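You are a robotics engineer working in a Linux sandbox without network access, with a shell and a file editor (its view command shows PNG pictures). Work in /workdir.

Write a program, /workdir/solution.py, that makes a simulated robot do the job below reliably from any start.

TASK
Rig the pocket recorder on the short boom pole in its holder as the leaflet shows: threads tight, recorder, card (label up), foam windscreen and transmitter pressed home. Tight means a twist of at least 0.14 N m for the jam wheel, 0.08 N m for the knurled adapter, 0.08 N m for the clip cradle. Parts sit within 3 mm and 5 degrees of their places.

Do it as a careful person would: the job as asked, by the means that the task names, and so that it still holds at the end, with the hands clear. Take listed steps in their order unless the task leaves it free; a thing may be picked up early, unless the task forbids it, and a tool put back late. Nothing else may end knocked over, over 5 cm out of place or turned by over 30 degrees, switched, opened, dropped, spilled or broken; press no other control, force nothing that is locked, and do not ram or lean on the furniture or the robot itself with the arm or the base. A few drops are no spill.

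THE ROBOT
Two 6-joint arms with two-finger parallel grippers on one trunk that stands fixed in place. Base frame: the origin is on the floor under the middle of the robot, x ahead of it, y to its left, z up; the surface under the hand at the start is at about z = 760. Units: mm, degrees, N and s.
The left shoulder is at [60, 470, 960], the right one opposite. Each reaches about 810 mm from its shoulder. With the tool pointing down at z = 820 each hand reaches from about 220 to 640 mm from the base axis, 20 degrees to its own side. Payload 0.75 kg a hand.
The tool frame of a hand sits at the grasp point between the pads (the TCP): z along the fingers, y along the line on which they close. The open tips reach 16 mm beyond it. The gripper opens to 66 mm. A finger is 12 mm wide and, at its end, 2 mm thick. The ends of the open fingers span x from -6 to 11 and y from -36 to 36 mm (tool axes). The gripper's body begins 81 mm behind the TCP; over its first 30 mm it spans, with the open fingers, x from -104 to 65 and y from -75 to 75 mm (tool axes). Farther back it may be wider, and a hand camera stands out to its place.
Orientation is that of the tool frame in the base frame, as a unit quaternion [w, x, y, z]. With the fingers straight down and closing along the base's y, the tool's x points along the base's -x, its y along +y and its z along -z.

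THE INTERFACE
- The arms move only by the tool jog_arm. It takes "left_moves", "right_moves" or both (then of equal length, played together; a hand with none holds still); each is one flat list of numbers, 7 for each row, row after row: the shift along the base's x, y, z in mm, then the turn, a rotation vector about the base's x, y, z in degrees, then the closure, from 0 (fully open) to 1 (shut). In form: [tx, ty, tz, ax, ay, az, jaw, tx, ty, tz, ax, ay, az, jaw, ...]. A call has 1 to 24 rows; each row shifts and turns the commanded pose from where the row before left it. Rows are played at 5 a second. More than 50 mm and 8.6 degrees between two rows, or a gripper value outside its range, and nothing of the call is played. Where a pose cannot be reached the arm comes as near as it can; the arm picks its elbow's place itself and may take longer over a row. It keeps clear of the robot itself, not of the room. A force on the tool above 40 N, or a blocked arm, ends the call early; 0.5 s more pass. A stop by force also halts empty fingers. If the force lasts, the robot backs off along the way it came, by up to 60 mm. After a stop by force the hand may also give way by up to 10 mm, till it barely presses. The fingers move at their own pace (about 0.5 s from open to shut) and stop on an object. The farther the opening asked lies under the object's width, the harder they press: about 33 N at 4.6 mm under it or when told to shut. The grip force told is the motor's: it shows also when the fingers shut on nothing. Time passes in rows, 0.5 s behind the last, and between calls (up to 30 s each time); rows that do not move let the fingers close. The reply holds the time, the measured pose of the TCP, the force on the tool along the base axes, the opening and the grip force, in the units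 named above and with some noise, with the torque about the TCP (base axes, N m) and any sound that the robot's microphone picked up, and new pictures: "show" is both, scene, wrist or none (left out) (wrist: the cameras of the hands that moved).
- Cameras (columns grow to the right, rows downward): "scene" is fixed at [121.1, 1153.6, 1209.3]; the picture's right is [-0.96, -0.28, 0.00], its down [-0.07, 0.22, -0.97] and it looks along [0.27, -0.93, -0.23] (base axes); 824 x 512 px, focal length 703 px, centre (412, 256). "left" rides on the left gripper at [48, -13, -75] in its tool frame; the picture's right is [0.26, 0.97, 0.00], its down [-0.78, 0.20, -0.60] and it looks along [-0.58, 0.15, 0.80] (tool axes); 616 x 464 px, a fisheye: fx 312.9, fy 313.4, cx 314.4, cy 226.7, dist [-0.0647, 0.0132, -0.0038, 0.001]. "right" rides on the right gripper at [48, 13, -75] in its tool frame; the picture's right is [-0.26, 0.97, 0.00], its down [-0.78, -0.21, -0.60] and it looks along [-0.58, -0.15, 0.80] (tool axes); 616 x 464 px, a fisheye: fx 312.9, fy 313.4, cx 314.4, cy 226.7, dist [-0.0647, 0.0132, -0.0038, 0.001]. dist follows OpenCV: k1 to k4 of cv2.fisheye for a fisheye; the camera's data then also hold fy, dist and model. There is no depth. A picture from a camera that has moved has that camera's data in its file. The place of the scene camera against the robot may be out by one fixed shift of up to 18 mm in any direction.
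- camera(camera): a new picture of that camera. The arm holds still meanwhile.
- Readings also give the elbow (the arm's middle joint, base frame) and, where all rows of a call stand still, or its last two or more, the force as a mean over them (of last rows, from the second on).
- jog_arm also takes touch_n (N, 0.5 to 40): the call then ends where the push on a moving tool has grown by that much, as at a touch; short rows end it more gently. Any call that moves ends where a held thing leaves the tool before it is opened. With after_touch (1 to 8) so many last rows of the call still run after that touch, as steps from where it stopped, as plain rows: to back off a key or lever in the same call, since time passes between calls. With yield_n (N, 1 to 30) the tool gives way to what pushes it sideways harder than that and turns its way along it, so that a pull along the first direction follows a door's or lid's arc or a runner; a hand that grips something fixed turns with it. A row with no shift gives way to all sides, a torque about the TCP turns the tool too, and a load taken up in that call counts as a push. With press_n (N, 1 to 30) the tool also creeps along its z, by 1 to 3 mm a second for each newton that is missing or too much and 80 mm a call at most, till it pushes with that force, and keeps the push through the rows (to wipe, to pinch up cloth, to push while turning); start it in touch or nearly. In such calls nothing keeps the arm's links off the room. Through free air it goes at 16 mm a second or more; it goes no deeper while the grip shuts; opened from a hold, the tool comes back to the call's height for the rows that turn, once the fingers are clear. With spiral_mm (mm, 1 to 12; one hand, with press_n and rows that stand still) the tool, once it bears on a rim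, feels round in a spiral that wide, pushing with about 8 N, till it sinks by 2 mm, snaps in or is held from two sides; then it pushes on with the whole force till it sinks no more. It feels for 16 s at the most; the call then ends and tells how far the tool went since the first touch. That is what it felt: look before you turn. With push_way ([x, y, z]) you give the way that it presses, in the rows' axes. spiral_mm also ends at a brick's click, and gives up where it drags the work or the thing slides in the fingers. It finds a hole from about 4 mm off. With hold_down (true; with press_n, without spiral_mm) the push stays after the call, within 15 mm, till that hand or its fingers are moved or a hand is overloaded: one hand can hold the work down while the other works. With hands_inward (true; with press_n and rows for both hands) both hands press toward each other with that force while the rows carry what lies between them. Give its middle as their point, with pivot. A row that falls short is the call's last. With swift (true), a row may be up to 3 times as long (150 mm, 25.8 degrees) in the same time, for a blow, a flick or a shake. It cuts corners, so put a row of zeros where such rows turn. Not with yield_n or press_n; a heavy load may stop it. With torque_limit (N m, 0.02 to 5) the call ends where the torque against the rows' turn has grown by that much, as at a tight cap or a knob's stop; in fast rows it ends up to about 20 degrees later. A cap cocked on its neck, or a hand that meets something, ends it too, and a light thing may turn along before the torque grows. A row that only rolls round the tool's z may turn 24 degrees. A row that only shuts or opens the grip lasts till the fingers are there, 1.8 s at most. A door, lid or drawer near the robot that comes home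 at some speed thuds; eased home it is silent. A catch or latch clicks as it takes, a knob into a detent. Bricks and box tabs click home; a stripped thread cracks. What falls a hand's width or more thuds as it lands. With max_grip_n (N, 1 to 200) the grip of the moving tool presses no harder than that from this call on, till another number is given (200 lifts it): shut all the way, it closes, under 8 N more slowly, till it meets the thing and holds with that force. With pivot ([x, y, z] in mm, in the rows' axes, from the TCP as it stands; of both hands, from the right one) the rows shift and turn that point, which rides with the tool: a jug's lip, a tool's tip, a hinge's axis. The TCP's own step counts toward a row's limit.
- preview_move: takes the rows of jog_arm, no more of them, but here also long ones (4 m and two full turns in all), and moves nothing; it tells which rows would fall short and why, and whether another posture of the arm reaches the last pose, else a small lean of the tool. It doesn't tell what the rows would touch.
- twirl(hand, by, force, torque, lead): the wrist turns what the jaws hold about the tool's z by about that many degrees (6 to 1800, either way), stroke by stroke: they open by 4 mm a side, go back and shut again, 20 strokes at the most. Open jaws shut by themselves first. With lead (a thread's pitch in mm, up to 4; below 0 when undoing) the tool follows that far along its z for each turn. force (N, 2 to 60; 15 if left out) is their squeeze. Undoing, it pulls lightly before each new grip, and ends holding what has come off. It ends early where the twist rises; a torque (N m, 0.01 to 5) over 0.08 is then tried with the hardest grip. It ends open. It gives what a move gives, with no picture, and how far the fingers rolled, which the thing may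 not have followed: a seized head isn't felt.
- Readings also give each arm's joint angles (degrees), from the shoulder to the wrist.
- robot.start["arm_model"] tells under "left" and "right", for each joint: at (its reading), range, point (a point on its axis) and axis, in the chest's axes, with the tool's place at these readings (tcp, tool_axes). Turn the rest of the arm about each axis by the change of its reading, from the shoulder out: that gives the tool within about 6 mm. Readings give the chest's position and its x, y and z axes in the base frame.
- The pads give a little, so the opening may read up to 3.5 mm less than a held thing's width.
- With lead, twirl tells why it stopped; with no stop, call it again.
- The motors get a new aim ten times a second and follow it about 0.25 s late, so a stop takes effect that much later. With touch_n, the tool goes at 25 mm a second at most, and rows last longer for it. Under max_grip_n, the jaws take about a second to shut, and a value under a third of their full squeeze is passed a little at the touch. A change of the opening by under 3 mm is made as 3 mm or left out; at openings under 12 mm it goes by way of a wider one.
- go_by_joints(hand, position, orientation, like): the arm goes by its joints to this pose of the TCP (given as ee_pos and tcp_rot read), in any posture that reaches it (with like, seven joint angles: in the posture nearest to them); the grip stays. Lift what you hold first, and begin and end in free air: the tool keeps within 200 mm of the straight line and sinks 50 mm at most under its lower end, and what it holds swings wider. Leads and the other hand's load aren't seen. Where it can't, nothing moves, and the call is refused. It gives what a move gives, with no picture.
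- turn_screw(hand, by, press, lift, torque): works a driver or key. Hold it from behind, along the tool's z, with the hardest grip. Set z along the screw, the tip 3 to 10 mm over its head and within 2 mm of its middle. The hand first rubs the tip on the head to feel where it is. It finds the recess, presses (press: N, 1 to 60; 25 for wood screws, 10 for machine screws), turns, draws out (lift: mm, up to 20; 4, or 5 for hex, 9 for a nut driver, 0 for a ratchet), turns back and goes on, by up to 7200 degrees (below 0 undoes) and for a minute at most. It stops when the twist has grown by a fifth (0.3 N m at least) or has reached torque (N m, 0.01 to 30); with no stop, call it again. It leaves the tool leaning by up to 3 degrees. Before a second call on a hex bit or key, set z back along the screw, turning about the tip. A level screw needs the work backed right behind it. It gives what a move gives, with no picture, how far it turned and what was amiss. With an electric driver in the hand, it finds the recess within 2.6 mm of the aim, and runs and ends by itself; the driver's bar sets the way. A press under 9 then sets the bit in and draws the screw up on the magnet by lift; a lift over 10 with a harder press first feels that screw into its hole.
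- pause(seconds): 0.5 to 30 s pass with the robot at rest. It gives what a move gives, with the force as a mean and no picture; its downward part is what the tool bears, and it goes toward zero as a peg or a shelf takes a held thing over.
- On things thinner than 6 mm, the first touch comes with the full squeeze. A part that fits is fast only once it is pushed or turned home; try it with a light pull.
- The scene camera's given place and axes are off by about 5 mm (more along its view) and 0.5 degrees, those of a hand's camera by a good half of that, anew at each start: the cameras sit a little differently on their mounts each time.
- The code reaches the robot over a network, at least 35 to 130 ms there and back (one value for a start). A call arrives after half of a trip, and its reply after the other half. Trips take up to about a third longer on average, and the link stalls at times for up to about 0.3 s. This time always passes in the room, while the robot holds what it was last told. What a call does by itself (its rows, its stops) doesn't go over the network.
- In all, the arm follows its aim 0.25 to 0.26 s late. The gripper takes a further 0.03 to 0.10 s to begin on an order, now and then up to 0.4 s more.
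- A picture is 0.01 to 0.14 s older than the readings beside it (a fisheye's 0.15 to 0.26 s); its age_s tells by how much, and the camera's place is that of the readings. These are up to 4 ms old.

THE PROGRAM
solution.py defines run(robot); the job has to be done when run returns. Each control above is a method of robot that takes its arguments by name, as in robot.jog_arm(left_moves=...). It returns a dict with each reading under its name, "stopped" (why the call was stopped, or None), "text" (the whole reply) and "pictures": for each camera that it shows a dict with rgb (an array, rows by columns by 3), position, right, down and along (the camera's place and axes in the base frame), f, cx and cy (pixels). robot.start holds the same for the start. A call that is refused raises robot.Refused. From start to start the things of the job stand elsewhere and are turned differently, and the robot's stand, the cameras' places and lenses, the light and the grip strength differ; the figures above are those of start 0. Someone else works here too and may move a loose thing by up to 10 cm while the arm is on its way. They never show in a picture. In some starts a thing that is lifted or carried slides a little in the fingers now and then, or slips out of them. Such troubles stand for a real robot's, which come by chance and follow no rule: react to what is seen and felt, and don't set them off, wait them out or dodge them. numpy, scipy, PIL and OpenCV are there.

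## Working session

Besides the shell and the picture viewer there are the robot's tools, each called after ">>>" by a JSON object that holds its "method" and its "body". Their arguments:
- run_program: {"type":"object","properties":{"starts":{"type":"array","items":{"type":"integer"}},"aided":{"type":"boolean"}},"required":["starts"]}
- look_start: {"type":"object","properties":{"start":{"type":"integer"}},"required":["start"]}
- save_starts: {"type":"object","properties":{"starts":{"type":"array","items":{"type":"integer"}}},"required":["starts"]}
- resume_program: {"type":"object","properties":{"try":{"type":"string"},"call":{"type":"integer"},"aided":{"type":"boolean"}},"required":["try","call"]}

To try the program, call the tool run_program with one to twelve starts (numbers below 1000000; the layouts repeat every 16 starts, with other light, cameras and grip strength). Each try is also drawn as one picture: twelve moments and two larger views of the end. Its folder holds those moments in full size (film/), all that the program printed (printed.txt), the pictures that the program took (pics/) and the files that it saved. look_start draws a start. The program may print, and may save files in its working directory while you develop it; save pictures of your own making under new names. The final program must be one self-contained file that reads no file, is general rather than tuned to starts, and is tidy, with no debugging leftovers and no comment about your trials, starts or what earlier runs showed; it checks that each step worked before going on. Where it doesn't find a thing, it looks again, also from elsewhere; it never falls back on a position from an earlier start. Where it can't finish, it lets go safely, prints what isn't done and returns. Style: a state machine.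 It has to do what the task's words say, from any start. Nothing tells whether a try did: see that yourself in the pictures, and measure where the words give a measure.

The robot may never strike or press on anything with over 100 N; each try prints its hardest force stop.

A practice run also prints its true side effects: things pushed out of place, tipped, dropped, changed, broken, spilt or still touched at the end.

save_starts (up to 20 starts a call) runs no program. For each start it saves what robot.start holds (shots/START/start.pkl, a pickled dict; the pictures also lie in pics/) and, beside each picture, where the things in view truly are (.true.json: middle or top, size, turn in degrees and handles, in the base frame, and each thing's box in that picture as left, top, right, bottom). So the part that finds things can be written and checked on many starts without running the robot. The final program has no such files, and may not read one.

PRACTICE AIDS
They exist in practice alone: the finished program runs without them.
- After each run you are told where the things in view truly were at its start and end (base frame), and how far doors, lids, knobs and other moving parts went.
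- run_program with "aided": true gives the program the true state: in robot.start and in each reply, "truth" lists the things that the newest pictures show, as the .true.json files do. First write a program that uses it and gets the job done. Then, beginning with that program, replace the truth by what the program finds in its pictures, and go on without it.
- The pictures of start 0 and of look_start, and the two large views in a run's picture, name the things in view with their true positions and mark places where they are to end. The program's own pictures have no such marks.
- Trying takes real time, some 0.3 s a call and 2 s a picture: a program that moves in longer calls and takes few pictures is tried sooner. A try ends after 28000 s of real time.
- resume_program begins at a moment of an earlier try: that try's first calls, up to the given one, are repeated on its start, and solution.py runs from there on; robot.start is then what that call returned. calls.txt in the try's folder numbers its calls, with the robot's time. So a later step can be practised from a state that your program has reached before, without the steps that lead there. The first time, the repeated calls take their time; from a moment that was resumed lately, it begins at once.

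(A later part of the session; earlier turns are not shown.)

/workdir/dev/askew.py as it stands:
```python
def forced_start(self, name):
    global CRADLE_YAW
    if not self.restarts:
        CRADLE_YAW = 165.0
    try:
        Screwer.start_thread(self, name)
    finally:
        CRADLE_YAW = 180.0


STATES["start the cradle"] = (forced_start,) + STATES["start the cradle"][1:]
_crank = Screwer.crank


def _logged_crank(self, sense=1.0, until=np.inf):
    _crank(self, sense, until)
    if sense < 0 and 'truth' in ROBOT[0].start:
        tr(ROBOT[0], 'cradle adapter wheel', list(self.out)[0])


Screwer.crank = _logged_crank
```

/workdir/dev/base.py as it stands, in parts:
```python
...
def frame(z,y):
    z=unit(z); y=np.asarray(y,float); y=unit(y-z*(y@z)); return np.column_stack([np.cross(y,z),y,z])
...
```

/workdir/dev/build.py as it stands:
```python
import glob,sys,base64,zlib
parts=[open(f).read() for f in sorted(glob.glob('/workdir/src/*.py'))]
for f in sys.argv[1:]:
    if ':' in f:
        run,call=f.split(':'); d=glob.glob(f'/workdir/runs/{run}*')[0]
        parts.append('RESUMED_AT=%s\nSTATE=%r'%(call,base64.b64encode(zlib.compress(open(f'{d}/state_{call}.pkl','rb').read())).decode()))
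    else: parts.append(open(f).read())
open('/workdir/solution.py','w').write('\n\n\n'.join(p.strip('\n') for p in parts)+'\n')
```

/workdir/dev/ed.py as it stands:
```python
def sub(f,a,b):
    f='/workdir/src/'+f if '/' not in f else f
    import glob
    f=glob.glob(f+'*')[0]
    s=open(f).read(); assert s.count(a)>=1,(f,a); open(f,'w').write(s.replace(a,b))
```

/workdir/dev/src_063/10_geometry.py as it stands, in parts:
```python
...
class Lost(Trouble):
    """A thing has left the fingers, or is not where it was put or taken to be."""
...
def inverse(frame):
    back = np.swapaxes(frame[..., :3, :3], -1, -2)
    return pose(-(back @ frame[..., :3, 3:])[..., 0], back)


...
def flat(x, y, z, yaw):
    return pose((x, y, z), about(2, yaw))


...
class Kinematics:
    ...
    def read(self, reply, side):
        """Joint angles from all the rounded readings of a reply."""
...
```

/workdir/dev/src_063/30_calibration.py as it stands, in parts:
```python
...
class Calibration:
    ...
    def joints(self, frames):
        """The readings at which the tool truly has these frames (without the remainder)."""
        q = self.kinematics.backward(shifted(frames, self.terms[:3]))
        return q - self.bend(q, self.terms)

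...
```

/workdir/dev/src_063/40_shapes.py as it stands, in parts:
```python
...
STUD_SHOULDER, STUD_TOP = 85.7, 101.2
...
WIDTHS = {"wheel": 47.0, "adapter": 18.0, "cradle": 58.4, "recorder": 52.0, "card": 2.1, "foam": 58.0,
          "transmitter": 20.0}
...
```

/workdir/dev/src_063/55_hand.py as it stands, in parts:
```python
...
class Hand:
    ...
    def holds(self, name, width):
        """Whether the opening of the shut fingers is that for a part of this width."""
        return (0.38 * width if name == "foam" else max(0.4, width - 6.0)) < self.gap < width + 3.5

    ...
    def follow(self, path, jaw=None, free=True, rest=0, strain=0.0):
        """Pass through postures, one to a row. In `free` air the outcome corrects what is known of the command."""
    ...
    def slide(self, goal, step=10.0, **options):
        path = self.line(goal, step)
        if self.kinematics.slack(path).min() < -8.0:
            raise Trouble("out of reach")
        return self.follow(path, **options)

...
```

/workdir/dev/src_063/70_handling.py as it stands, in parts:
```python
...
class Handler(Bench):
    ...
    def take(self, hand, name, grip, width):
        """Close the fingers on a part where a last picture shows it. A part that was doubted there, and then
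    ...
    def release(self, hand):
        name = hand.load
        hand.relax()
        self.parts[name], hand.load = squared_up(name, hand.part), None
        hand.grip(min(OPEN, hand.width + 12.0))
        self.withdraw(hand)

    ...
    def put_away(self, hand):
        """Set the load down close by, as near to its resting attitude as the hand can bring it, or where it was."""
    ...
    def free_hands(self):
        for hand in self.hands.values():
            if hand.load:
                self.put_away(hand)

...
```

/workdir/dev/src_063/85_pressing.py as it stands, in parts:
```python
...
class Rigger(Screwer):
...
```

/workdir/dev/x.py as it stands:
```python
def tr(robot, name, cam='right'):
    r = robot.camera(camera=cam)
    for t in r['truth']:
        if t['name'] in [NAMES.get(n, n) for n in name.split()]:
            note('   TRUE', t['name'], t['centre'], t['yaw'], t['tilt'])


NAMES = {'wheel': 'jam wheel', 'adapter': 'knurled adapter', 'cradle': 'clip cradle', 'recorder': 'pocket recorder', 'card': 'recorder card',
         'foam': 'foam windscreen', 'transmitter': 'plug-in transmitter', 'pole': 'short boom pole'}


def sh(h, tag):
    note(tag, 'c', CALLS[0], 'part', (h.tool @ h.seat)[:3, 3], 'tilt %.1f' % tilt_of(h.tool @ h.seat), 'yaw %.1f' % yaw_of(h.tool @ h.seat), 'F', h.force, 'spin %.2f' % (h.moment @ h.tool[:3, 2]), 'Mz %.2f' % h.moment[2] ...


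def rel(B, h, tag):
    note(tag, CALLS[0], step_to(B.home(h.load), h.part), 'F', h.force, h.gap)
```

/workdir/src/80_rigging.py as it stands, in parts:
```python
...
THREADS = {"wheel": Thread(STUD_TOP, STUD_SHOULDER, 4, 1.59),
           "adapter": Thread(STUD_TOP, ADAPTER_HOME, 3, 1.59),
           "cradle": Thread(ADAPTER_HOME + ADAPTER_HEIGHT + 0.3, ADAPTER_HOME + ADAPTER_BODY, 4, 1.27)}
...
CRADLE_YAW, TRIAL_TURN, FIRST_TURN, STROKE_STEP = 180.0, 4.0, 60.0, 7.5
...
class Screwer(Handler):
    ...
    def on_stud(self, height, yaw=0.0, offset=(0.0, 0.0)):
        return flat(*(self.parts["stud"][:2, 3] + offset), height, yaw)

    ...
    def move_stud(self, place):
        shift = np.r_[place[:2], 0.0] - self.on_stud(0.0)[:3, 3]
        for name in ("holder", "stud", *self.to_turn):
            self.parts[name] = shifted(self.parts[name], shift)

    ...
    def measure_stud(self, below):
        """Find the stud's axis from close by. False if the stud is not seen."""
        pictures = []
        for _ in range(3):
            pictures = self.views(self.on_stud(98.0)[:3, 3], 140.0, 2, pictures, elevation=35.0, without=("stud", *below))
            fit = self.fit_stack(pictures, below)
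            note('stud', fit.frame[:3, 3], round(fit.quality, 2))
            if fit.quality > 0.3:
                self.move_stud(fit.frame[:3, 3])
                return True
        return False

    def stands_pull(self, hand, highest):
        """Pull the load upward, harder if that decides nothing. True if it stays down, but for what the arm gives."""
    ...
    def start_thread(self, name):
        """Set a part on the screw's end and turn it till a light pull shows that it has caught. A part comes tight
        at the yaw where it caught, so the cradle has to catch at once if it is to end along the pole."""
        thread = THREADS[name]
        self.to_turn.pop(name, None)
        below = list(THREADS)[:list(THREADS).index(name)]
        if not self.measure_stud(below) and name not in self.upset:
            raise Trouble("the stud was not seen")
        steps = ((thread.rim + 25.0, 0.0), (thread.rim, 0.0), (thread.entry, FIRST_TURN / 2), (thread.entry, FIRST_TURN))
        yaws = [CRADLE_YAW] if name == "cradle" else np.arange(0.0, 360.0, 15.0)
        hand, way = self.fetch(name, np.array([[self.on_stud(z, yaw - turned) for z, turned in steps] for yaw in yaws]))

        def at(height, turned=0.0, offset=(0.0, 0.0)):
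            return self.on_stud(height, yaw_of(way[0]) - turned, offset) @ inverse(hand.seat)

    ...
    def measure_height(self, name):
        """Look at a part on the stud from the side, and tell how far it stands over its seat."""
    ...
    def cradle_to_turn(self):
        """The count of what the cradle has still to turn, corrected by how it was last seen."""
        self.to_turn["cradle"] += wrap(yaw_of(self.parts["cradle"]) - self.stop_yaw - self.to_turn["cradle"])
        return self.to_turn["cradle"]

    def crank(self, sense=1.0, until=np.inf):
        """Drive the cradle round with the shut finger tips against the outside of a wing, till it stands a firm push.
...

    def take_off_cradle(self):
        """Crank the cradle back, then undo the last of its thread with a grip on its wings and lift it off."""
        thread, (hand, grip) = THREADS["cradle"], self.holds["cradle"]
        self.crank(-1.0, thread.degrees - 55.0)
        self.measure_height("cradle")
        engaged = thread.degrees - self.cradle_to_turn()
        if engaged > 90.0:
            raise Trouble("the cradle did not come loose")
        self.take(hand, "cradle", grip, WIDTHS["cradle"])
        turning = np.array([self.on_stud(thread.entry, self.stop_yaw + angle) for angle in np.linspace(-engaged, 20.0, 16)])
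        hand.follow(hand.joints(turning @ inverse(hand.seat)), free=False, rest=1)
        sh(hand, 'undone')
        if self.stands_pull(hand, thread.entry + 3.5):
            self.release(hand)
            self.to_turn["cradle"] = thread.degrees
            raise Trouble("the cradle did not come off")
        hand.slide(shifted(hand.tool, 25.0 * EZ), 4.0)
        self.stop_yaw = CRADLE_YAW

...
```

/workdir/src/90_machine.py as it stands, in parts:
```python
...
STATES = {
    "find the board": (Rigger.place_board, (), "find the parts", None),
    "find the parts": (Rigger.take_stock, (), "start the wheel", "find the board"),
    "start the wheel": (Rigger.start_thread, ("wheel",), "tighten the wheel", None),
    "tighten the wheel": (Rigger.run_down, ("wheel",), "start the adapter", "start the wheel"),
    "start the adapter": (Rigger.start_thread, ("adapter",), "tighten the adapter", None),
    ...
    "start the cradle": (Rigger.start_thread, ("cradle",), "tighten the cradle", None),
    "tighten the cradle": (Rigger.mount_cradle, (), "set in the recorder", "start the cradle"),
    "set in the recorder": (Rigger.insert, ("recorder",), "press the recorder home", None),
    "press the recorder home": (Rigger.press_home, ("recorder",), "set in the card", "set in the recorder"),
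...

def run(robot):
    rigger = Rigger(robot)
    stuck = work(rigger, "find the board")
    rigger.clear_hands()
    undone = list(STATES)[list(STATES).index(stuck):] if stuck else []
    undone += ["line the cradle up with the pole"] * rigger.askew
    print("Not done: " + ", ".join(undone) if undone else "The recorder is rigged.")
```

```bash
cd /workdir/dev; cat > e.py <<'E'
from ed import sub
s=open('/workdir/src/80_rigging.py').read()
s=s[:s.index('    def take_off_cradle')]+'''    def check_line(self):
        """A cradle that has come tight out of line with the pole has to catch its thread anew, twice at the most."""
        if self.askew and self.restarts < 2:
            self.restarts += 1
            raise Lost("the cradle came tight out of line with the pole")

    def take_off_cradle(self):
        """Crank the cradle back, undo the last of its thread with a grip on its wings, and lay it on the board."""
        thread, (hand, grip) = THREADS["cradle"], self.holds["cradle"]
        self.free_hands()
        self.measure_height("cradle")
        self.crank(-1.0, thread.degrees - 55.0)
        self.measure_height("cradle")
        engaged = thread.degrees - self.cradle_to_turn()
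        if engaged > 90.0:
            raise Lost("the cradle did not come loose")
        self.take(hand, "cradle", grip, WIDTHS["cradle"])
        turning = np.array([self.on_stud(thread.entry, self.stop_yaw + angle) for angle in np.linspace(-engaged, 12.0, 16)])
        hand.follow(hand.joints(turning @ inverse(hand.seat)), free=False, rest=1)
        sh(hand, 'undone')
        self.to_turn["cradle"] = thread.degrees
        if self.stands_pull(hand, thread.entry + 3.5):
            self.release(hand)
            raise Lost("the cradle did not come off")
        hand.slide(self.on_stud(thread.rim + 15.0, CRADLE_YAW) @ inverse(hand.seat), 4.0)
        self.put_away(hand)
'''
open('/workdir/src/80_rigging.py','w').write(s)
sub('80','''        self.to_turn.pop(name, None)
''','''        self.to_turn.pop(name, None)
        self.stop_yaw = CRADLE_YAW
''')
sub('80','''            if fit.quality > 0.3:
                self.move_stud(fit.frame[:3, 3])
                self.parts[name] = flat(''','''            if fit.quality > 0.3 and fit.frame[2, 3] > STUD_SHOULDER - 10.0:
                self.move_stud(fit.frame[:3, 3])
                self.parts[name] = flat(''')
sub('90','''    "tighten the cradle": (Rigger.mount_cradle, (), "set in the recorder", "start the cradle"),
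''','''    "tighten the cradle": (Rigger.tighten_cradle, (), "check the cradle's line", "start the cradle"),
    "check the cradle's line": (Rigger.check_line, (), "set in the recorder", "take off the cradle"),
    "take off the cradle": (Rigger.take_off_cradle, (), "tighten the adapter", "tighten the cradle"),
''')
sub('90','''    undone = list(STATES)[list(STATES).index(stuck):] if stuck else []
    undone += ["line the cradle up with the pole"] * rigger.askew
''','''    undone = states_from(stuck) + ["bring the cradle in line with the pole"] * rigger.askew
''')
sub('90','''def run(robot):
''','''def states_from(state):
    return [state] + states_from(STATES[state][2]) if state else []


def run(robot):
''')
E
python e.py; cat ../src/90_machine.py | tail -42; grep -n "class Lost" -B4 -A8 ../src/*.py
```

```text
    "press the card home": (Rigger.press_home, ("card",), "set on the foam", "set in the card"),
    "set on the foam": (Rigger.insert, ("foam",), "press the foam home", "set in the recorder"),
    "press the foam home": (Rigger.press_home, ("foam",), "set in the transmitter", "set on the foam"),
    "set in the transmitter": (Rigger.insert, ("transmitter",), "press the transmitter home", "set in the recorder"),
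    "press the transmitter home": (Rigger.press_home, ("transmitter",), "leave the rig tight", "set in the transmitter"),
    "leave the rig tight": (Rigger.keep_tight, (True,), None, "set in the recorder"),
}
TRIES = 10


def work(rigger, state):
    """Go through the states; a state that fails is tried again. Gives the state that could not be done, if any."""
    failures = dict.fromkeys(STATES, 0)
    while state:
        action, arguments, following, earlier = STATES[state]
        enter_state(rigger, state)
        try:
            action(rigger, *arguments)
            state = following
        except (Trouble, ArithmeticError, LookupError, ValueError, cv2.error) as trouble:
            print("%s: %s" % (state, trouble))
            note('TROUBLE', CALLS[0], state, trouble, '' if isinstance(trouble, Trouble) else 'Error ' + traceback.format_exc())
            failures[state] += 1
            rigger.upset.update(arguments)
            rigger.let_go(keep=failures[state] % 2 == 1 and failures[state] < TRIES and not isinstance(trouble, Slid))
            if failures[state] == TRIES:
                return state
            if isinstance(trouble, Lost) and earlier:
                state = earlier
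    return None


def states_from(state):
    return [state] + states_from(STATES[state][2]) if state else []


def run(robot):
    rigger = Rigger(robot)
    stuck = work(rigger, "find the board")
    rigger.clear_hands()
    undone = states_from(stuck) + ["bring the cradle in line with the pole"] * rigger.askew
    print("Not done: " + ", ".join(undone) if undone else "The recorder is rigged.")
../src/10_geometry.py-20-class Trouble(Exception):
../src/10_geometry.py-21-    """A step did not work; it may be tried again."""
../src/10_geometry.py-22-
../src/10_geometry.py-23-
../src/10_geometry.py:24:class Lost(Trouble):
../src/10_geometry.py-25-    """A thing has left the fingers, or is not where it was put or taken to be."""
../src/10_geometry.py-26-
../src/10_geometry.py-27-
../src/10_geometry.py-28-class Slid(Trouble):
../src/10_geometry.py-29-    """A part sits so badly in the fingers that it has to be set down and taken anew."""
../src/10_geometry.py-30-
../src/10_geometry.py-31-
../src/10_geometry.py-32-def norm(v):
```

```bash
cd /workdir/dev; python build.py rec.py x.py askew.py; python -c "import ast;ast.parse(open('/workdir/solution.py').read())"
```

```text
(no output)
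```

>>> {"method": "run_program", "body": {"starts": [156,157,158,159,160,161,162,163,164,165,168,149], "aided": true}}

```text
start 156: the program ran to its end; ended at 2040 s after 1381 calls; force stops 0; side effects: none; picture: runs/065_start156/film.png
truly, at the start (base frame, mm): jam wheel middle [363.0, -15.0, 776.0], turned 65.0 degrees; knurled adapter middle [400.0, -200.0, 780.0], turned -104.0 degrees; clip cradle middle [359.0, 91.0, 791.0], turned 55.0 degrees; pocket recorder middle [332.0, -249.0, 786.0], turned -8.0 degrees; recorder card middle [338.0, -480.0, 789.0], turned -90.0 degrees; foam windscreen middle [488.0, -500.0, 792.0], turned -90.0 degrees; plug-in transmitter middle [325.0, -360.0, 779.0], turned -90.0 degrees; short boom pole middle [488.0, -43.0, 821.0], turned 180.0 degrees; work board middle [413.0, -200.0, 773.0], turned -90.0 degrees; fur windscreen middle [625.0, -252.0, 812.0], turned 11.0 degrees; leaflet middle [681.0, 112.0, 893.0], turned -89.0 degrees; level rocker middle [699.0, -285.0, 837.0], turned to -0.0 degrees (shut 0.0, open 8.0)
truly, at the end (base frame, mm): jam wheel middle [489.0, -200.0, 861.0], turned -85.0 degrees; knurled adapter middle [489.0, -200.0, 878.0], turned 151.0 degrees; clip cradle middle [489.0, -197.0, 902.0], turned 180.0 degrees; pocket recorder middle [489.0, -208.0, 918.0], turned 179.0 degrees; recorder card middle [470.0, -231.0, 919.0], turned 90.0 degrees; foam windscreen middle [488.0, -288.0, 918.0], turned 179.0 degrees; plug-in transmitter middle [490.0, -140.0, 922.0], turned 179.0 degrees; rail clamp middle [620.0, -730.0, 798.0], slid to -0.0 (shut -35.0, open 135.0); clapperboard middle [661.0, 498.0, 770.0], turned -82.0 degrees
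truly, parts that move: level rocker turns from 0 (shut) to 8 (open) degrees: -0 at the start, -0 to -0 on the way, -0 at the end; clapper stick turns from 0 (shut) to 45 (open) degrees: 0 at the start, 0 to 0 on the way, 0 at the end; rail clamp slides from -35 (shut) to 135 (open) mm: -0 at the start, -0 to -0 on the way, -0 at the end; big lock collar turns from 0 (shut) to 120 (open) degrees: 0 at the start, 0 to 0 on the way, 0 at the end; small lock collar turns from 0 (shut) to 120 (open) degrees: 0 at the start, 0 to 0 on the way, 0 at the end; cable tie strap turns from 0 (shut) to 80 (open) degrees: -0 at the start, -0 to -0 on the way, -0 at the end; lock wheel turns from 0 (shut) to 180 (open) degrees: 0 at the start, 0 to 0 on the way, 0 at the end; record key slides from 0 (shut) to 1 (open) mm: -0 at the start, -0 to -0 on the way, -0 at the end
check the cradle's line: the cradle came tight out of line with the pole
The recorder is rigged.

start 157: the program ran to its end; ended at 2043 s after 1342 calls; force stops 0; side effects: none; picture: runs/065_start157/film.png
truly, at the start (base frame, mm): jam wheel middle [305.0, 82.0, 776.0], turned 114.0 degrees; knurled adapter middle [329.0, -155.0, 780.0], turned 38.0 degrees; clip cradle middle [299.0, 224.0, 791.0], turned 101.0 degrees; pocket recorder middle [384.0, -533.0, 786.0], turned -73.0 degrees; recorder card middle [288.0, -430.0, 789.0], turned -90.0 degrees; foam windscreen middle [438.0, -450.0, 792.0], turned -90.0 degrees; plug-in transmitter middle [275.0, -310.0, 779.0], turned -90.0 degrees; short boom pole middle [438.0, 8.0, 821.0], turned -180.0 degrees; leaflet middle [641.0, 125.0, 893.0], turned -88.0 degrees; work board middle [363.0, -150.0, 773.0], turned -90.0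 degrees; fur windscreen middle [592.0, -241.0, 812.0], turned 12.0 degrees; level rocker middle [666.0, -272.0, 837.0], turned to -0.0 degrees (shut 0.0, open 8.0); card flap middle [694.0, -282.0, 836.0], turned to 0.9 degrees (shut 0.0, open 140.0); record key middle [689.0, -294.0, 821.0], slid to -0.0 (shut 0.0, open 1.0); audio recorder middle [681.0, -271.0, 801.0], turned 12.0 degrees
truly, at the end (base frame, mm): jam wheel middle [440.0, -149.0, 861.0], turned -151.0 degrees; knurled adapter middle [440.0, -149.0, 878.0], turned 173.0 degrees; clip cradle middle [440.0, -147.0, 902.0], turned 180.0 degrees; pocket recorder middle [440.0, -158.0, 918.0], turned 179.0 degrees; recorder card middle [421.0, -181.0, 919.0], turned 89.0 degrees; foam windscreen middle [439.0, -238.0, 918.0], turned 179.0 degrees; plug-in transmitter middle [441.0, -90.0, 922.0], turned 179.0 degrees; rail clamp middle [570.0, -680.0, 798.0], slid to -0.0 (shut -35.0, open 135.0); clapperboard middle [615.0, 510.0, 770.0], turned -81.0 degrees
truly, parts that move: level rocker turns from 0 (shut) to 8 (open) degrees: -0 at the start, -0 to -0 on the way, -0 at the end; card flap turns from 0 (shut) to 140 (open) degrees: 0.9 at the start, 0.9 to 0.9 on the way, 0.9 at the end; record key slides from 0 (shut) to 1 (open) mm: -0 at the start, -0 to -0 on the way, -0 at the end; rail clamp slides from -35 (shut) to 135 (open) mm: -0 at the start, -0 to -0 on the way, -0 at the end; big lock collar turns from 0 (shut) to 120 (open) degrees: 0 at the start, 0 to 0 on the way, 0 at the end; small lock collar turns from 0 (shut) to 120 (open) degrees: 0 at the start, 0 to 0 on the way, 0 at the end; cable tie strap turns from 0 (shut) to 80 (open) degrees: -0 at the start, -0 to -0 on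 the way, -0 at the end; desk stand clutch turns from 0 (shut) to 120 (open) degrees: 0 at the start, 0 to 0 on the way, 0 at the end
check the cradle's line: the cradle came tight out of line with the pole
press the card home: the card is not home
The recorder is rigged.

start 158: the program ran to its end; ended at 2280 s after 1572 calls; force stops 0; side effects: none; picture: runs/065_start158/film.png
truly, at the start (base frame, mm): jam wheel middle [326.0, 4.0, 776.0], turned -43.0 degrees; knurled adapter middle [478.0, -138.0, 780.0], turned 137.0 degrees; clip cradle middle [352.0, 209.0, 791.0], turned 108.0 degrees; pocket recorder middle [358.0, -99.0, 786.0], turned -139.0 degrees; recorder card middle [338.0, -330.0, 789.0], turned -90.0 degrees; foam windscreen middle [488.0, -350.0, 792.0], turned -90.0 degrees; plug-in transmitter middle [325.0, -210.0, 779.0], turned -90.0 degrees; work board middle [413.0, -50.0, 773.0], turned -90.0 degrees; short boom pole middle [488.0, 107.0, 821.0], turned 180.0 degrees; fur windscreen middle [644.0, -126.0, 812.0], turned 13.0 degrees; audio recorder middle [733.0, -156.0, 801.0], turned 13.0 degrees; card flap middle [746.0, -167.0, 836.0], turned to 0.9 degrees (shut 0.0, open 140.0); leaflet middle [691.0, 239.0, 893.0], turned -87.0 degrees; lock wheel middle [749.0, -104.0, 800.0], turned to 0.0 degrees (shut 0.0, open 180.0); recorder cradle middle [757.0, -150.0, 800.0], turned 13.0 degrees
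truly, at the end (base frame, mm): jam wheel middle [491.0, -49.0, 861.0], turned -41.0 degrees; knurled adapter middle [491.0, -49.0, 878.0], turned 58.0 degrees; clip cradle middle [491.0, -47.0, 902.0], turned 179.0 degrees; pocket recorder middle [491.0, -58.0, 918.0], turned 179.0 degrees; foam windscreen middle [490.0, -138.0, 918.0], turned 179.0 degrees; plug-in transmitter middle [492.0, 10.0, 922.0], turned 179.0 degrees; rail clamp middle [620.0, -580.0, 798.0], slid to -0.0 (shut -35.0, open 135.0); red wing screw middle [620.0, -637.0, 796.0], turned to 0.0 degrees (shut 0.0, open 120.0); desk stand clutch middle [660.0, -810.0, 886.0], turned to 0.0 degrees (shut 0.0, open 120.0); desk stand column middle [660.0, -810.0, 868.0], slid to -0.0 (shut 0.0, open 65.0); clapperboard middle [662.0, 625.0, 770.0], turned -80.0 degrees
truly, parts that move: card flap turns from 0 (shut) to 140 (open) degrees: 0.9 at the start, 0.9 to 0.9 on the way, 0.9 at the end; lock wheel turns from 0 (shut) to 180 (open) degrees: 0 at the start, 0 to 0 on the way, 0 at the end; rail clamp slides from -35 (shut) to 135 (open) mm: -0 at the start, -0 to -0 on the way, -0 at the end; red wing screw turns from 0 (shut) to 120 (open) degrees: 0 at the start, 0 to 0 on the way, 0 at the end; desk stand clutch turns from 0 (shut) to 120 (open) degrees: 0 at the start, 0 to 0 on the way, 0 at the end; desk stand column slides from 0 (shut) to 65 (open) mm: -0 at the start, -0 to -0 on the way, -0 at the end; clapper stick turns from 0 (shut) to 45 (open) degrees: 0 at the start, 0 to 0 on the way, 0 at the end; cable tie strap turns from 0 (shut) to 80 (open) degrees: -0 at the start, -0 to -0 on the way, -0 at the end
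start the wheel: the wheel is no longer where it was
check the cradle's line: the cradle came tight out of line with the pole
The recorder is rigged.

start 159: the program ran to its end; ended at 1929 s after 1320 calls; force stops 0; side effects: none; picture: runs/065_start159/film.png
truly, at the start (base frame, mm): jam wheel middle [330.0, -239.0, 776.0], turned -105.0 degrees; knurled adapter middle [251.0, -115.0, 780.0], turned 70.0 degrees; clip cradle middle [292.0, 65.0, 790.0], turned -109.0 degrees; pocket recorder middle [406.0, -345.0, 786.0], turned -38.0 degrees; recorder card middle [288.0, -480.0, 789.0], turned -90.0 degrees; foam windscreen middle [438.0, -500.0, 792.0], turned -90.0 degrees; plug-in transmitter middle [275.0, -360.0, 779.0], turned -90.0 degrees; short boom pole middle [438.0, -42.0, 821.0], turned -180.0 degrees; work board middle [363.0, -200.0, 773.0], turned -90.0 degrees; leaflet middle [622.0, 124.0, 893.0], turned -89.0 degrees; fur windscreen middle [564.0, -240.0, 812.0], turned 11.0 degrees
truly, at the end (base frame, mm): jam wheel middle [439.0, -199.0, 861.0], turned -10.0 degrees; knurled adapter middle [439.0, -199.0, 878.0], turned 158.0 degrees; clip cradle middle [439.0, -197.0, 902.0], turned 180.0 degrees; pocket recorder middle [439.0, -208.0, 918.0], turned 180.0 degrees; recorder card middle [420.0, -231.0, 919.0], turned 90.0 degrees; foam windscreen middle [439.0, -288.0, 918.0], turned 180.0 degrees; plug-in transmitter middle [440.0, -140.0, 922.0], turned 180.0 degrees; rail clamp middle [570.0, -730.0, 798.0], slid to -0.0 (shut -35.0, open 135.0); work board middle [363.0, -200.0, 773.0], turned -90.0 degrees
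truly, parts that move: rail clamp slides from -35 (shut) to 135 (open) mm: -0 at the start, -0 to -0 on the way, -0 at the end; clapper stick turns from 0 (shut) to 45 (open) degrees: 0 at the start, 0 to 0 on the way, 0 at the end; lock wheel turns from 0 (shut) to 180 (open) degrees: 0 at the start, 0 to 0 on the way, 0 at the end; card flap turns from 0 (shut) to 140 (open) degrees: 0.9 at the start, 0.9 to 0.9 on the way, 0.9 at the end; cable tie strap turns from 0 (shut) to 80 (open) degrees: -0 at the start, -0 to -0 on the way, -0 at the end; small lock collar turns from 0 (shut) to 120 (open) degrees: 0 at the start, 0 to 0 on the way, 0 at the end; level rocker turns from 0 (shut) to 8 (open) degrees: -0 at the start, -0 to -0 on the way, -0 at the end; desk stand clutch turns from 0 (shut) to 120 (open) degrees: 0 at the start, 0 to 0 on the way, 0 at the end
check the cradle's line: the cradle came tight out of line with the pole
The recorder is rigged.

start 160: the program ran to its end; ended at 2389 s after 1652 calls; force stops 0; side effects: none; picture: runs/065_start160/film.png
truly, at the start (base frame, mm): jam wheel middle [437.0, -171.0, 776.0], turned -14.0 degrees; knurled adapter middle [365.0, 81.0, 780.0], turned -100.0 degrees; clip cradle middle [408.0, 174.0, 790.0], turned -81.0 degrees; pocket recorder middle [422.0, -29.0, 786.0], turned -19.0 degrees; recorder card middle [388.0, -380.0, 789.0], turned -90.0 degrees; foam windscreen middle [538.0, -400.0, 792.0], turned -90.0 degrees; plug-in transmitter middle [375.0, -260.0, 779.0], turned -90.0 degrees; work board middle [463.0, -100.0, 773.0], turned -90.0 degrees; short boom pole middle [538.0, 57.0, 821.0], turned 180.0 degrees; fur windscreen middle [670.0, -181.0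, 812.0], turned 12.0 degrees; record key middle [767.0, -235.0, 821.0], slid to -0.0 (shut 0.0, open 1.0); card flap middle [772.0, -223.0, 836.0], turned to 0.9 degrees (shut 0.0, open 140.0); audio recorder middle [759.0, -212.0, 801.0], turned 12.0 degrees; rail clamp middle [670.0, -630.0, 798.0], slid to -0.0 (shut -35.0, open 135.0)
truly, at the end (base frame, mm): jam wheel middle [541.0, -99.0, 861.0], turned 63.0 degrees; knurled adapter middle [541.0, -99.0, 878.0], turned -90.0 degrees; clip cradle middle [541.0, -97.0, 902.0], turned 180.0 degrees; pocket recorder middle [540.0, -108.0, 918.0], turned 179.0 degrees; recorder card middle [521.0, -131.0, 919.0], turned 90.0 degrees; foam windscreen middle [540.0, -188.0, 918.0], turned 179.0 degrees; plug-in transmitter middle [541.0, -39.0, 922.0], turned 179.0 degrees; rail clamp middle [670.0, -630.0, 798.0], slid to -0.0 (shut -35.0, open 135.0)
truly, parts that move: record key slides from 0 (shut) to 1 (open) mm: -0 at the start, -0 to -0 on the way, -0 at the end; card flap turns from 0 (shut) to 140 (open) degrees: 0.9 at the start, 0.9 to 0.9 on the way, 0.9 at the end; rail clamp slides from -35 (shut) to 135 (open) mm: -0 at the start, -0 to -0 on the way, -0 at the end; play key slides from 0 (shut) to 1 (open) mm: -0 at the start, -0 to -0 on the way, -0 at the end; clapper stick turns from 0 (shut) to 45 (open) degrees: 0 at the start, 0 to 0 on the way, 0 at the end; big lock collar turns from 0 (shut) to 120 (open) degrees: 0 at the start, 0 to 0 on the way, 0 at the end; small lock collar turns from 0 (shut) to 120 (open) degrees: 0 at the start, 0 to 0 on the way, 0 at the end; cable tie strap turns from 0 (shut) to 80 (open) degrees: -0 at the start, -0 to -0 on the way, -0 at the end
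check the cradle's line: the cradle came tight out of line with the pole
start the cradle: the cradle slipped out of the fingers
The recorder is rigged.

start 161: the program ran to its end; ended at 2065 s after 1437 calls; force stops 0; side effects: none; picture: runs/065_start161/film.png
truly, at the start (base frame, mm): jam wheel middle [395.0, -178.0, 776.0], turned 3.0 degrees; knurled adapter middle [371.0, 249.0, 780.0], turned 47.0 degrees; clip cradle middle [382.0, 147.0, 791.0], turned 16.0 degrees; pocket recorder middle [455.0, -500.0, 786.0], turned 75.0 degrees; recorder card middle [338.0, -380.0, 789.0], turned -90.0 degrees; foam windscreen middle [488.0, -400.0, 792.0], turned -90.0 degrees; plug-in transmitter middle [325.0, -260.0, 779.0], turned -90.0 degrees; short boom pole middle [488.0, 58.0, 821.0], turned -180.0 degrees; work board middle [413.0, -100.0, 773.0], turned -90.0 degrees; fur windscreen middle [633.0, -142.0, 812.0], turned 12.0 degrees; audio recorder middle [722.0, -174.0, 801.0], turned 12.0 degrees; rail clamp middle [620.0, -630.0, 798.0], slid to -0.0 (shut -35.0, open 135.0); recorder cradle middle [746.0, -169.0, 800.0], turned 12.0 degrees; lock wheel middle [739.0, -123.0, 800.0], turned to 0.0 degrees (shut 0.0, open 180.0)
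truly, at the end (base frame, mm): jam wheel middle [490.0, -99.0, 861.0], turned 105.0 degrees; knurled adapter middle [490.0, -99.0, 878.0], turned 136.0 degrees; clip cradle middle [490.0, -97.0, 902.0], turned 180.0 degrees; pocket recorder middle [490.0, -108.0, 918.0], turned 179.0 degrees; recorder card middle [471.0, -131.0, 919.0], turned 89.0 degrees; foam windscreen middle [489.0, -188.0, 918.0], turned 179.0 degrees; plug-in transmitter middle [491.0, -40.0, 922.0], turned 179.0 degrees; rail clamp middle [620.0, -630.0, 798.0], slid to -0.0 (shut -35.0, open 135.0); clapperboard middle [666.0, 608.0, 770.0], turned -81.0 degrees
truly, parts that move: rail clamp slides from -35 (shut) to 135 (open) mm: -0 at the start, -0 to -0 on the way, -0 at the end; lock wheel turns from 0 (shut) to 180 (open) degrees: 0 at the start, 0 to 0 on the way, 0 at the end; small lock collar turns from 0 (shut) to 120 (open) degrees: 0 at the start, 0 to 0 on the way, 0 at the end; cable tie strap turns from 0 (shut) to 80 (open) degrees: -0 at the start, -0 to -0 on the way, -0 at the end; desk stand clutch turns from 0 (shut) to 120 (open) degrees: 0 at the start, 0 to 0 on the way, 0 at the end; red wing screw turns from 0 (shut) to 120 (open) degrees: 0 at the start, 0 to 0 on the way, 0 at the end; record key slides from 0 (shut) to 1 (open) mm: -0 at the start, -0 to -0 on the way, -0 at the end; menu key slides from 0 (shut) to 1 (open) mm: -0 at the start, -0 to -0 on the way, -0 at the end
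check the cradle's line: the cradle came tight out of line with the pole
set in the recorder: the recorder slipped out of the fingers
set in the recorder: the recorder slipped out of the fingers
The recorder is rigged.

start 162: the program ran to its end; ended at 2471 s after 1668 calls; force stops 0; side effects: none; picture: runs/065_start162/film.png
truly, at the start (base frame, mm): jam wheel middle [328.0, 138.0, 776.0], turned -132.0 degrees; knurled adapter middle [340.0, -85.0, 780.0], turned -173.0 degrees; clip cradle middle [346.0, 280.0, 790.0], turned -90.0 degrees; pocket recorder middle [471.0, -148.0, 786.0], turned 24.0 degrees; recorder card middle [338.0, -280.0, 789.0], turned -90.0 degrees; foam windscreen middle [488.0, -300.0, 792.0], turned -90.0 degrees; plug-in transmitter middle [325.0, -160.0, 779.0], turned -90.0 degrees; short boom pole middle [488.0, 157.0, 821.0], turned 180.0 degrees; work board middle [413.0, 0.0, 773.0], turned -90.0 degrees; leaflet middle [680.0, 311.0, 893.0], turned -87.0 degrees; fur windscreen middle [633.0, -55.0, 812.0], turned 13.0 degrees
truly, at the end (base frame, mm): jam wheel middle [490.0, 1.0, 861.0], turned -175.0 degrees; knurled adapter middle [490.0, 1.0, 878.0], turned 59.0 degrees; clip cradle middle [490.0, 3.0, 902.0], turned 180.0 degrees; pocket recorder middle [490.0, -8.0, 918.0], turned 180.0 degrees; recorder card middle [471.0, -31.0, 919.0], turned 90.0 degrees; foam windscreen middle [489.0, -88.0, 918.0], turned 180.0 degrees; plug-in transmitter middle [490.0, 60.0, 922.0], turned 180.0 degrees; rail clamp middle [620.0, -530.0, 798.0], slid to -0.0 (shut -35.0, open 135.0); desk stand clutch middle [660.0, -760.0, 886.0], turned to 0.0 degrees (shut 0.0, open 120.0); desk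 stand column middle [660.0, -760.0, 868.0], slid to -0.0 (shut 0.0, open 65.0)
truly, parts that move: rail clamp slides from -35 (shut) to 135 (open) mm: -0 at the start, -0 to -0 on the way, -0 at the end; desk stand clutch turns from 0 (shut) to 120 (open) degrees: 0 at the start, 0 to 0 on the way, 0 at the end; desk stand column slides from 0 (shut) to 65 (open) mm: -0 at the start, -0 to -0 on the way, -0 at the end; clapper stick turns from 0 (shut) to 45 (open) degrees: 0 at the start, 0 to 0 on the way, 0 at the end; level rocker turns from 0 (shut) to 8 (open) degrees: -0 at the start, -0 to -0 on the way, -0 at the end; lock wheel turns from 0 (shut) to 180 (open) degrees: 0 at the start, 0 to 0 on the way, 0 at the end; card flap turns from 0 (shut) to 140 (open) degrees: 0.9 at the start, 0.9 to 0.9 on the way, 0.9 at the end; red wing screw turns from 0 (shut) to 120 (open) degrees: 0 at the start, 0 to 0 on the way, 0 at the end
check the cradle's line: the cradle came tight out of line with the pole
The recorder is rigged.

start 163: the program ran to its end; ended at 1913 s after 1312 calls; force stops 0; side effects: none; picture: runs/065_start163/film.png
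truly, at the start (base frame, mm): jam wheel middle [368.0, -124.0, 776.0], turned 106.0 degrees; knurled adapter middle [397.0, -190.0, 780.0], turned 5.0 degrees; clip cradle middle [360.0, 206.0, 791.0], turned -140.0 degrees; pocket recorder middle [391.0, -541.0, 786.0], turned 76.0 degrees; recorder card middle [338.0, -430.0, 789.0], turned -90.0 degrees; foam windscreen middle [488.0, -450.0, 792.0], turned -90.0 degrees; plug-in transmitter middle [325.0, -310.0, 779.0], turned -90.0 degrees; short boom pole middle [488.0, 8.0, 821.0], turned -180.0 degrees; work board middle [413.0, -150.0, 773.0], turned -90.0 degrees; fur windscreen middle [657.0, -197.0, 812.0], turned 14.0 degrees; leaflet middle [698.0, 169.0, 893.0], turned -86.0 degrees; card flap middle [761.0, -236.0, 836.0], turned to 0.9 degrees (shut 0.0, open 140.0)
truly, at the end (base frame, mm): jam wheel middle [490.0, -150.0, 861.0], turned -177.0 degrees; knurled adapter middle [490.0, -150.0, 878.0], turned -73.0 degrees; clip cradle middle [490.0, -148.0, 902.0], turned 180.0 degrees; pocket recorder middle [490.0, -159.0, 918.0], turned 180.0 degrees; recorder card middle [471.0, -182.0, 919.0], turned 90.0 degrees; foam windscreen middle [489.0, -239.0, 918.0], turned 180.0 degrees; plug-in transmitter middle [490.0, -91.0, 922.0], turned 180.0 degrees; rail clamp middle [620.0, -680.0, 798.0], slid to -0.0 (shut -35.0, open 135.0)
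truly, parts that move: card flap turns from 0 (shut) to 140 (open) degrees: 0.9 at the start, 0.9 to 0.9 on the way, 0.9 at the end; rail clamp slides from -35 (shut) to 135 (open) mm: -0 at the start, -0 to -0 on the way, -0 at the end; red wing screw turns from 0 (shut) to 120 (open) degrees: 0 at the start, 0 to 0 on the way, 0 at the end; lock wheel turns from 0 (shut) to 180 (open) degrees: 0 at the start, 0 to 0 on the way, 0 at the end; cable tie strap turns from 0 (shut) to 80 (open) degrees: -0 at the start, -0 to -0 on the way, -0 at the end; desk stand clutch turns from 0 (shut) to 120 (open) degrees: 0 at the start, 0 to 0 on the way, 0 at the end; desk stand column slides from 0 (shut) to 65 (open) mm: -0 at the start, -0 to -0 on the way, -0 at the end; small lock collar turns from 0 (shut) to 120 (open) degrees: 0 at the start, 0 to 0 on the way, 0 at the end
check the cradle's line: the cradle came tight out of line with the pole
The recorder is rigged.

start 164: the program ran to its end; ended at 2268 s after 1498 calls; force stops 0; side effects: none; picture: runs/065_start164/film.png
truly, at the start (base frame, mm): jam wheel middle [335.0, 183.0, 776.0], turned -141.0 degrees; knurled adapter middle [260.0, 136.0, 780.0], turned 18.0 degrees; clip cradle middle [276.0, 324.0, 791.0], turned -11.0 degrees; pocket recorder middle [414.0, -220.0, 786.0], turned 142.0 degrees; recorder card middle [288.0, -330.0, 789.0], turned -90.0 degrees; foam windscreen middle [438.0, -350.0, 792.0], turned -90.0 degrees; plug-in transmitter middle [275.0, -210.0, 779.0], turned -90.0 degrees; work board middle [363.0, -50.0, 773.0], turned -90.0 degrees; short boom pole middle [438.0, 108.0, 821.0], turned -180.0 degrees; fur windscreen middle [570.0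, -73.0, 812.0], turned 12.0 degrees; leaflet middle [624.0, 291.0, 893.0], turned -88.0 degrees; card flap middle [672.0, -116.0, 836.0], turned to 0.9 degrees (shut 0.0, open 140.0); audio recorder middle [659.0, -105.0, 801.0], turned 12.0 degrees; lock wheel middle [676.0, -54.0, 800.0], turned to 0.0 degrees (shut 0.0, open 180.0); recorder cradle middle [683.0, -100.0, 800.0], turned 12.0 degrees
truly, at the end (base frame, mm): jam wheel middle [440.0, -49.0, 861.0], turned 159.0 degrees; knurled adapter middle [440.0, -49.0, 878.0], turned -28.0 degrees; clip cradle middle [440.0, -47.0, 902.0], turned -180.0 degrees; pocket recorder middle [440.0, -58.0, 918.0], turned -180.0 degrees; recorder card middle [423.0, -81.0, 919.0], turned 90.0 degrees; foam windscreen middle [441.0, -138.0, 918.0], turned -180.0 degrees; plug-in transmitter middle [440.0, 10.0, 922.0], turned 180.0 degrees; rail clamp middle [570.0, -580.0, 798.0], slid to -0.0 (shut -35.0, open 135.0); desk stand clutch middle [610.0, -810.0, 886.0], turned to 0.0 degrees (shut 0.0, open 120.0); desk stand column middle [610.0, -810.0, 868.0], slid to -0.0 (shut 0.0, open 65.0); leaflet middle [624.0, 291.0, 893.0], turned -88.0 degrees
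truly, parts that move: card flap turns from 0 (shut) to 140 (open) degrees: 0.9 at the start, 0.9 to 0.9 on the way, 0.9 at the end; lock wheel turns from 0 (shut) to 180 (open) degrees: 0 at the start, 0 to 0 on the way, 0 at the end; rail clamp slides from -35 (shut) to 135 (open) mm: -0 at the start, -0 to -0 on the way, -0 at the end; desk stand clutch turns from 0 (shut) to 120 (open) degrees: 0 at the start, 0 to 0 on the way, 0 at the end; desk stand column slides from 0 (shut) to 65 (open) mm: -0 at the start, -0 to -0 on the way, -0 at the end; cable tie strap turns from 0 (shut) to 80 (open) degrees: -0 at the start, -0 to -0 on the way, -0 at the end; small lock collar turns from 0 (shut) to 120 (open) degrees: 0 at the start, 0 to 0 on the way, 0 at the end; red wing screw turns from 0 (shut) to 120 (open) degrees: 0 at the start, 0 to 0 on the way, 0 at the end
start the adapter: the adapter is no longer where it was
check the cradle's line: the cradle came tight out of line with the pole
set in the card: the card slipped out of the fingers
The recorder is rigged.

start 165: the program ran to its end; ended at 1289 s after 677 calls; force stops 0; side effects: none; picture: runs/065_start165/film.png
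truly, at the start (base frame, mm): jam wheel middle [310.0, 80.0, 776.0], turned -45.0 degrees; knurled adapter middle [401.0, 350.0, 780.0], turned 24.0 degrees; clip cradle middle [346.0, 280.0, 790.0], turned -90.0 degrees; pocket recorder middle [344.0, -36.0, 786.0], turned -72.0 degrees; recorder card middle [338.0, -280.0, 789.0], turned -90.0 degrees; foam windscreen middle [488.0, -300.0, 792.0], turned -90.0 degrees; plug-in transmitter middle [325.0, -160.0, 779.0], turned -90.0 degrees; work board middle [413.0, 0.0, 773.0], turned -90.0 degrees; short boom pole middle [488.0, 157.0, 821.0], turned 180.0 degrees; fur windscreen middle [615.0, -88.0, 812.0], turned 10.0 degrees; audio recorder middle [703.0, -122.0, 801.0], turned 10.0 degrees; card flap middle [715.0, -133.0, 836.0], turned to 0.9 degrees (shut 0.0, open 140.0); lock wheel middle [721.0, -71.0, 800.0], turned to 0.0 degrees (shut 0.0, open 180.0); leaflet middle [680.0, 275.0, 893.0], turned -90.0 degrees
truly, at the end (base frame, mm): jam wheel middle [303.0, -111.0, 776.0], turned -145.0 degrees; knurled adapter middle [401.0, 350.0, 780.0], turned -24.0 degrees; clip cradle middle [346.0, 280.0, 790.0], turned -90.0 degrees; pocket recorder middle [344.0, -36.0, 786.0], turned -72.0 degrees; recorder card middle [338.0, -280.0, 789.0], turned -90.0 degrees; foam windscreen middle [488.0, -300.0, 792.0], turned -90.0 degrees; plug-in transmitter middle [325.0, -160.0, 779.0], turned -90.0 degrees; rail clamp middle [620.0, -530.0, 798.0], slid to -0.0 (shut -35.0, open 135.0); red wing screw middle [620.0, -587.0, 796.0], turned to 0.0 degrees (shut 0.0, open 120.0); desk stand clutch middle [660.0, -760.0, 886.0], turned to 0.0 degrees (shut 0.0, open 120.0); desk stand column middle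 [660.0, -760.0, 868.0], slid to -0.0 (shut 0.0, open 65.0)
truly, parts that move: card flap turns from 0 (shut) to 140 (open) degrees: 0.9 at the start, 0.9 to 0.9 on the way, 0.9 at the end; lock wheel turns from 0 (shut) to 180 (open) degrees: 0 at the start, 0 to 0 on the way, 0 at the end; rail clamp slides from -35 (shut) to 135 (open) mm: -0 at the start, -0 to -0 on the way, -0 at the end; desk stand clutch turns from 0 (shut) to 120 (open) degrees: 0 at the start, 0 to 0 on the way, 0 at the end; desk stand column slides from 0 (shut) to 65 (open) mm: -0 at the start, -0 to -0 on the way, -0 at the end; clapper stick turns from 0 (shut) to 45 (open) degrees: 0 at the start, 0 to 0 on the way, 0 at the end; cable tie strap turns from 0 (shut) to 80 (open) degrees: -0 at the start, -0 to -0 on the way, -0 at the end; red wing screw turns from 0 (shut) to 120 (open) degrees: 0 at the start, 0 to 0 on the way, 0 at the end
start the wheel: no grip reaches the wheel
start the wheel: the wheel did not catch its thread
start the wheel: the wheel is no longer where it was
start the wheel: the wheel is no longer where it was
start the wheel: the wheel is no longer where it was
start the wheel: the wheel is no longer where it was
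start the wheel: the wheel is no longer where it was
start the wheel: the wheel is no longer where it was
start the wheel: the wheel is no longer where it was
start the wheel: the wheel is no longer where it was
Not done: start the wheel, tighten the wheel, start the adapter, tighten the adapter, start the cradle, tighten the cradle, check the cradle's line, set in the recorder, press the recorder home, set in the card, press the card home, set on the foam, press the foam home, set in the transmitter, press the transmitter home, leave the rig tight

start 168: the program ran to its end; ended at 1994 s after 1357 calls; force stops 0; side effects: none; picture: runs/065_start168/film.png
truly, at the start (base frame, mm): jam wheel middle [312.0, 169.0, 776.0], turned -129.0 degrees; knurled adapter middle [401.0, 97.0, 780.0], turned -113.0 degrees; clip cradle middle [356.0, 303.0, 791.0], turned -153.0 degrees; pocket recorder middle [449.0, -101.0, 786.0], turned -105.0 degrees; recorder card middle [338.0, -180.0, 789.0], turned -90.0 degrees; foam windscreen middle [488.0, -200.0, 792.0], turned -90.0 degrees; plug-in transmitter middle [325.0, -60.0, 779.0], turned -90.0 degrees; work board middle [413.0, 100.0, 773.0], turned -90.0 degrees; short boom pole middle [488.0, 257.0, 821.0], turned 180.0 degrees; fur windscreen middle [652.0, 57.0, 812.0], turned 14.0 degrees; audio recorder middle [743.0, 30.0, 801.0], turned 14.0 degrees; card flap middle [756.0, 20.0, 836.0], turned to 0.9 degrees (shut 0.0, open 140.0); record key middle [752.0, 7.0, 821.0], slid to -0.0 (shut 0.0, open 1.0); leaflet middle [690.0, 424.0, 893.0], turned -86.0 degrees; play key middle [751.0, 7.0, 801.0], slid to -0.0 (shut 0.0, open 1.0)
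truly, at the end (base frame, mm): jam wheel middle [490.0, 99.0, 861.0], turned 41.0 degrees; knurled adapter middle [490.0, 99.0, 878.0], turned 110.0 degrees; clip cradle middle [490.0, 102.0, 902.0], turned 180.0 degrees; pocket recorder middle [490.0, 91.0, 918.0], turned 180.0 degrees; recorder card middle [471.0, 67.0, 919.0], turned 90.0 degrees; foam windscreen middle [489.0, 10.0, 918.0], turned 180.0 degrees; plug-in transmitter middle [490.0, 159.0, 922.0], turned 179.0 degrees; desk stand clutch middle [660.0, -660.0, 886.0], turned to 0.0 degrees (shut 0.0, open 120.0); desk stand column middle [660.0, -660.0, 868.0], slid to -0.0 (shut 0.0, open 65.0); short boom pole middle [490.0, 257.0, 821.0], turned -180.0 degrees; leaflet middle [690.0, 424.0, 893.0], turned -86.0 degrees; desk stand middle [660.0, -660.0, 816.0], turned -90.0 degrees
truly, parts that move: card flap turns from 0 (shut) to 140 (open) degrees: 0.9 at the start, 0.9 to 0.9 on the way, 0.9 at the end; record key slides from 0 (shut) to 1 (open) mm: -0 at the start, -0 to -0 on the way, -0 at the end; play key slides from 0 (shut) to 1 (open) mm: -0 at the start, -0 to -0 on the way, -0 at the end; red wing screw turns from 0 (shut) to 120 (open) degrees: 0 at the start, 0 to 0 on the way, 0 at the end; rail clamp slides from -35 (shut) to 135 (open) mm: -0 at the start, -0 to -0 on the way, -0 at the end; big lock collar turns from 0 (shut) to 120 (open) degrees: 0 at the start, 0 to 0 on the way, 0 at the end; small lock collar turns from 0 (shut) to 120 (open) degrees: 0 at the start, 0 to 0 on the way, 0 at the end; cable tie strap turns from 0 (shut) to 80 (open) degrees: -0 at the start, -0 to -0 on the way, -0 at the end
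check the cradle's line: the cradle came tight out of line with the pole
The recorder is rigged.

start 149: the program ran to its end; ended at 2455 s after 1691 calls; force stops 0; side effects: none; picture: runs/065_start149/film.png
truly, at the start (base frame, mm): jam wheel middle [310.0, 80.0, 776.0], turned -45.0 degrees; knurled adapter middle [401.0, 350.0, 780.0], turned 24.0 degrees; clip cradle middle [346.0, 280.0, 790.0], turned -90.0 degrees; pocket recorder middle [344.0, -36.0, 786.0], turned -72.0 degrees; recorder card middle [338.0, -280.0, 789.0], turned -90.0 degrees; foam windscreen middle [488.0, -300.0, 792.0], turned -90.0 degrees; plug-in transmitter middle [325.0, -160.0, 779.0], turned -90.0 degrees; short boom pole middle [488.0, 157.0, 821.0], turned 180.0 degrees; work board middle [413.0, 0.0, 773.0], turned -90.0 degrees; fur windscreen middle [615.0, -88.0, 812.0], turned 10.0 degrees; leaflet middle [680.0, 275.0, 893.0], turned -90.0 degrees; card flap middle [715.0, -133.0, 836.0], turned to 0.9 degrees (shut 0.0, open 140.0); record key middle [710.0, -146.0, 821.0], slid to -0.0 (shut 0.0, open 1.0); audio recorder middle [703.0, -122.0, 801.0], turned 10.0 degrees; play key middle [709.0, -146.0, 801.0], slid to -0.0 (shut 0.0, open 1.0)
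truly, at the end (base frame, mm): jam wheel middle [489.0, 1.0, 861.0], turned -76.0 degrees; knurled adapter middle [489.0, 1.0, 878.0], turned -30.0 degrees; clip cradle middle [489.0, 3.0, 902.0], turned 180.0 degrees; pocket recorder middle [489.0, -8.0, 918.0], turned 180.0 degrees; recorder card middle [470.0, -31.0, 919.0], turned 90.0 degrees; foam windscreen middle [489.0, -88.0, 918.0], turned 180.0 degrees; plug-in transmitter middle [490.0, 60.0, 922.0], turned 180.0 degrees; rail clamp middle [620.0, -530.0, 798.0], slid to -0.0 (shut -35.0, open 135.0)
truly, parts that move: card flap turns from 0 (shut) to 140 (open) degrees: 0.9 at the start, 0.9 to 0.9 on the way, 0.9 at the end; record key slides from 0 (shut) to 1 (open) mm: -0 at the start, -0 to -0 on the way, -0 at the end; play key slides from 0 (shut) to 1 (open) mm: -0 at the start, -0 to -0 on the way, -0 at the end; rail clamp slides from -35 (shut) to 135 (open) mm: -0 at the start, -0 to -0 on the way, -0 at the end; red wing screw turns from 0 (shut) to 120 (open) degrees: 0 at the start, 0 to 0 on the way, 0 at the end; desk stand clutch turns from 0 (shut) to 120 (open) degrees: 0 at the start, 0 to 0 on the way, 0 at the end; desk stand column slides from 0 (shut) to 65 (open) mm: -0 at the start, -0 to -0 on the way, -0 at the end; big lock collar turns from 0 (shut) to 120 (open) degrees: 0 at the start, 0 to 0 on the way, 0 at the end
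start the adapter: the adapter slipped out of the fingers
check the cradle's line: the cradle came tight out of line with the pole
set on the foam: the foam did not go into its place
The recorder is rigged.
```

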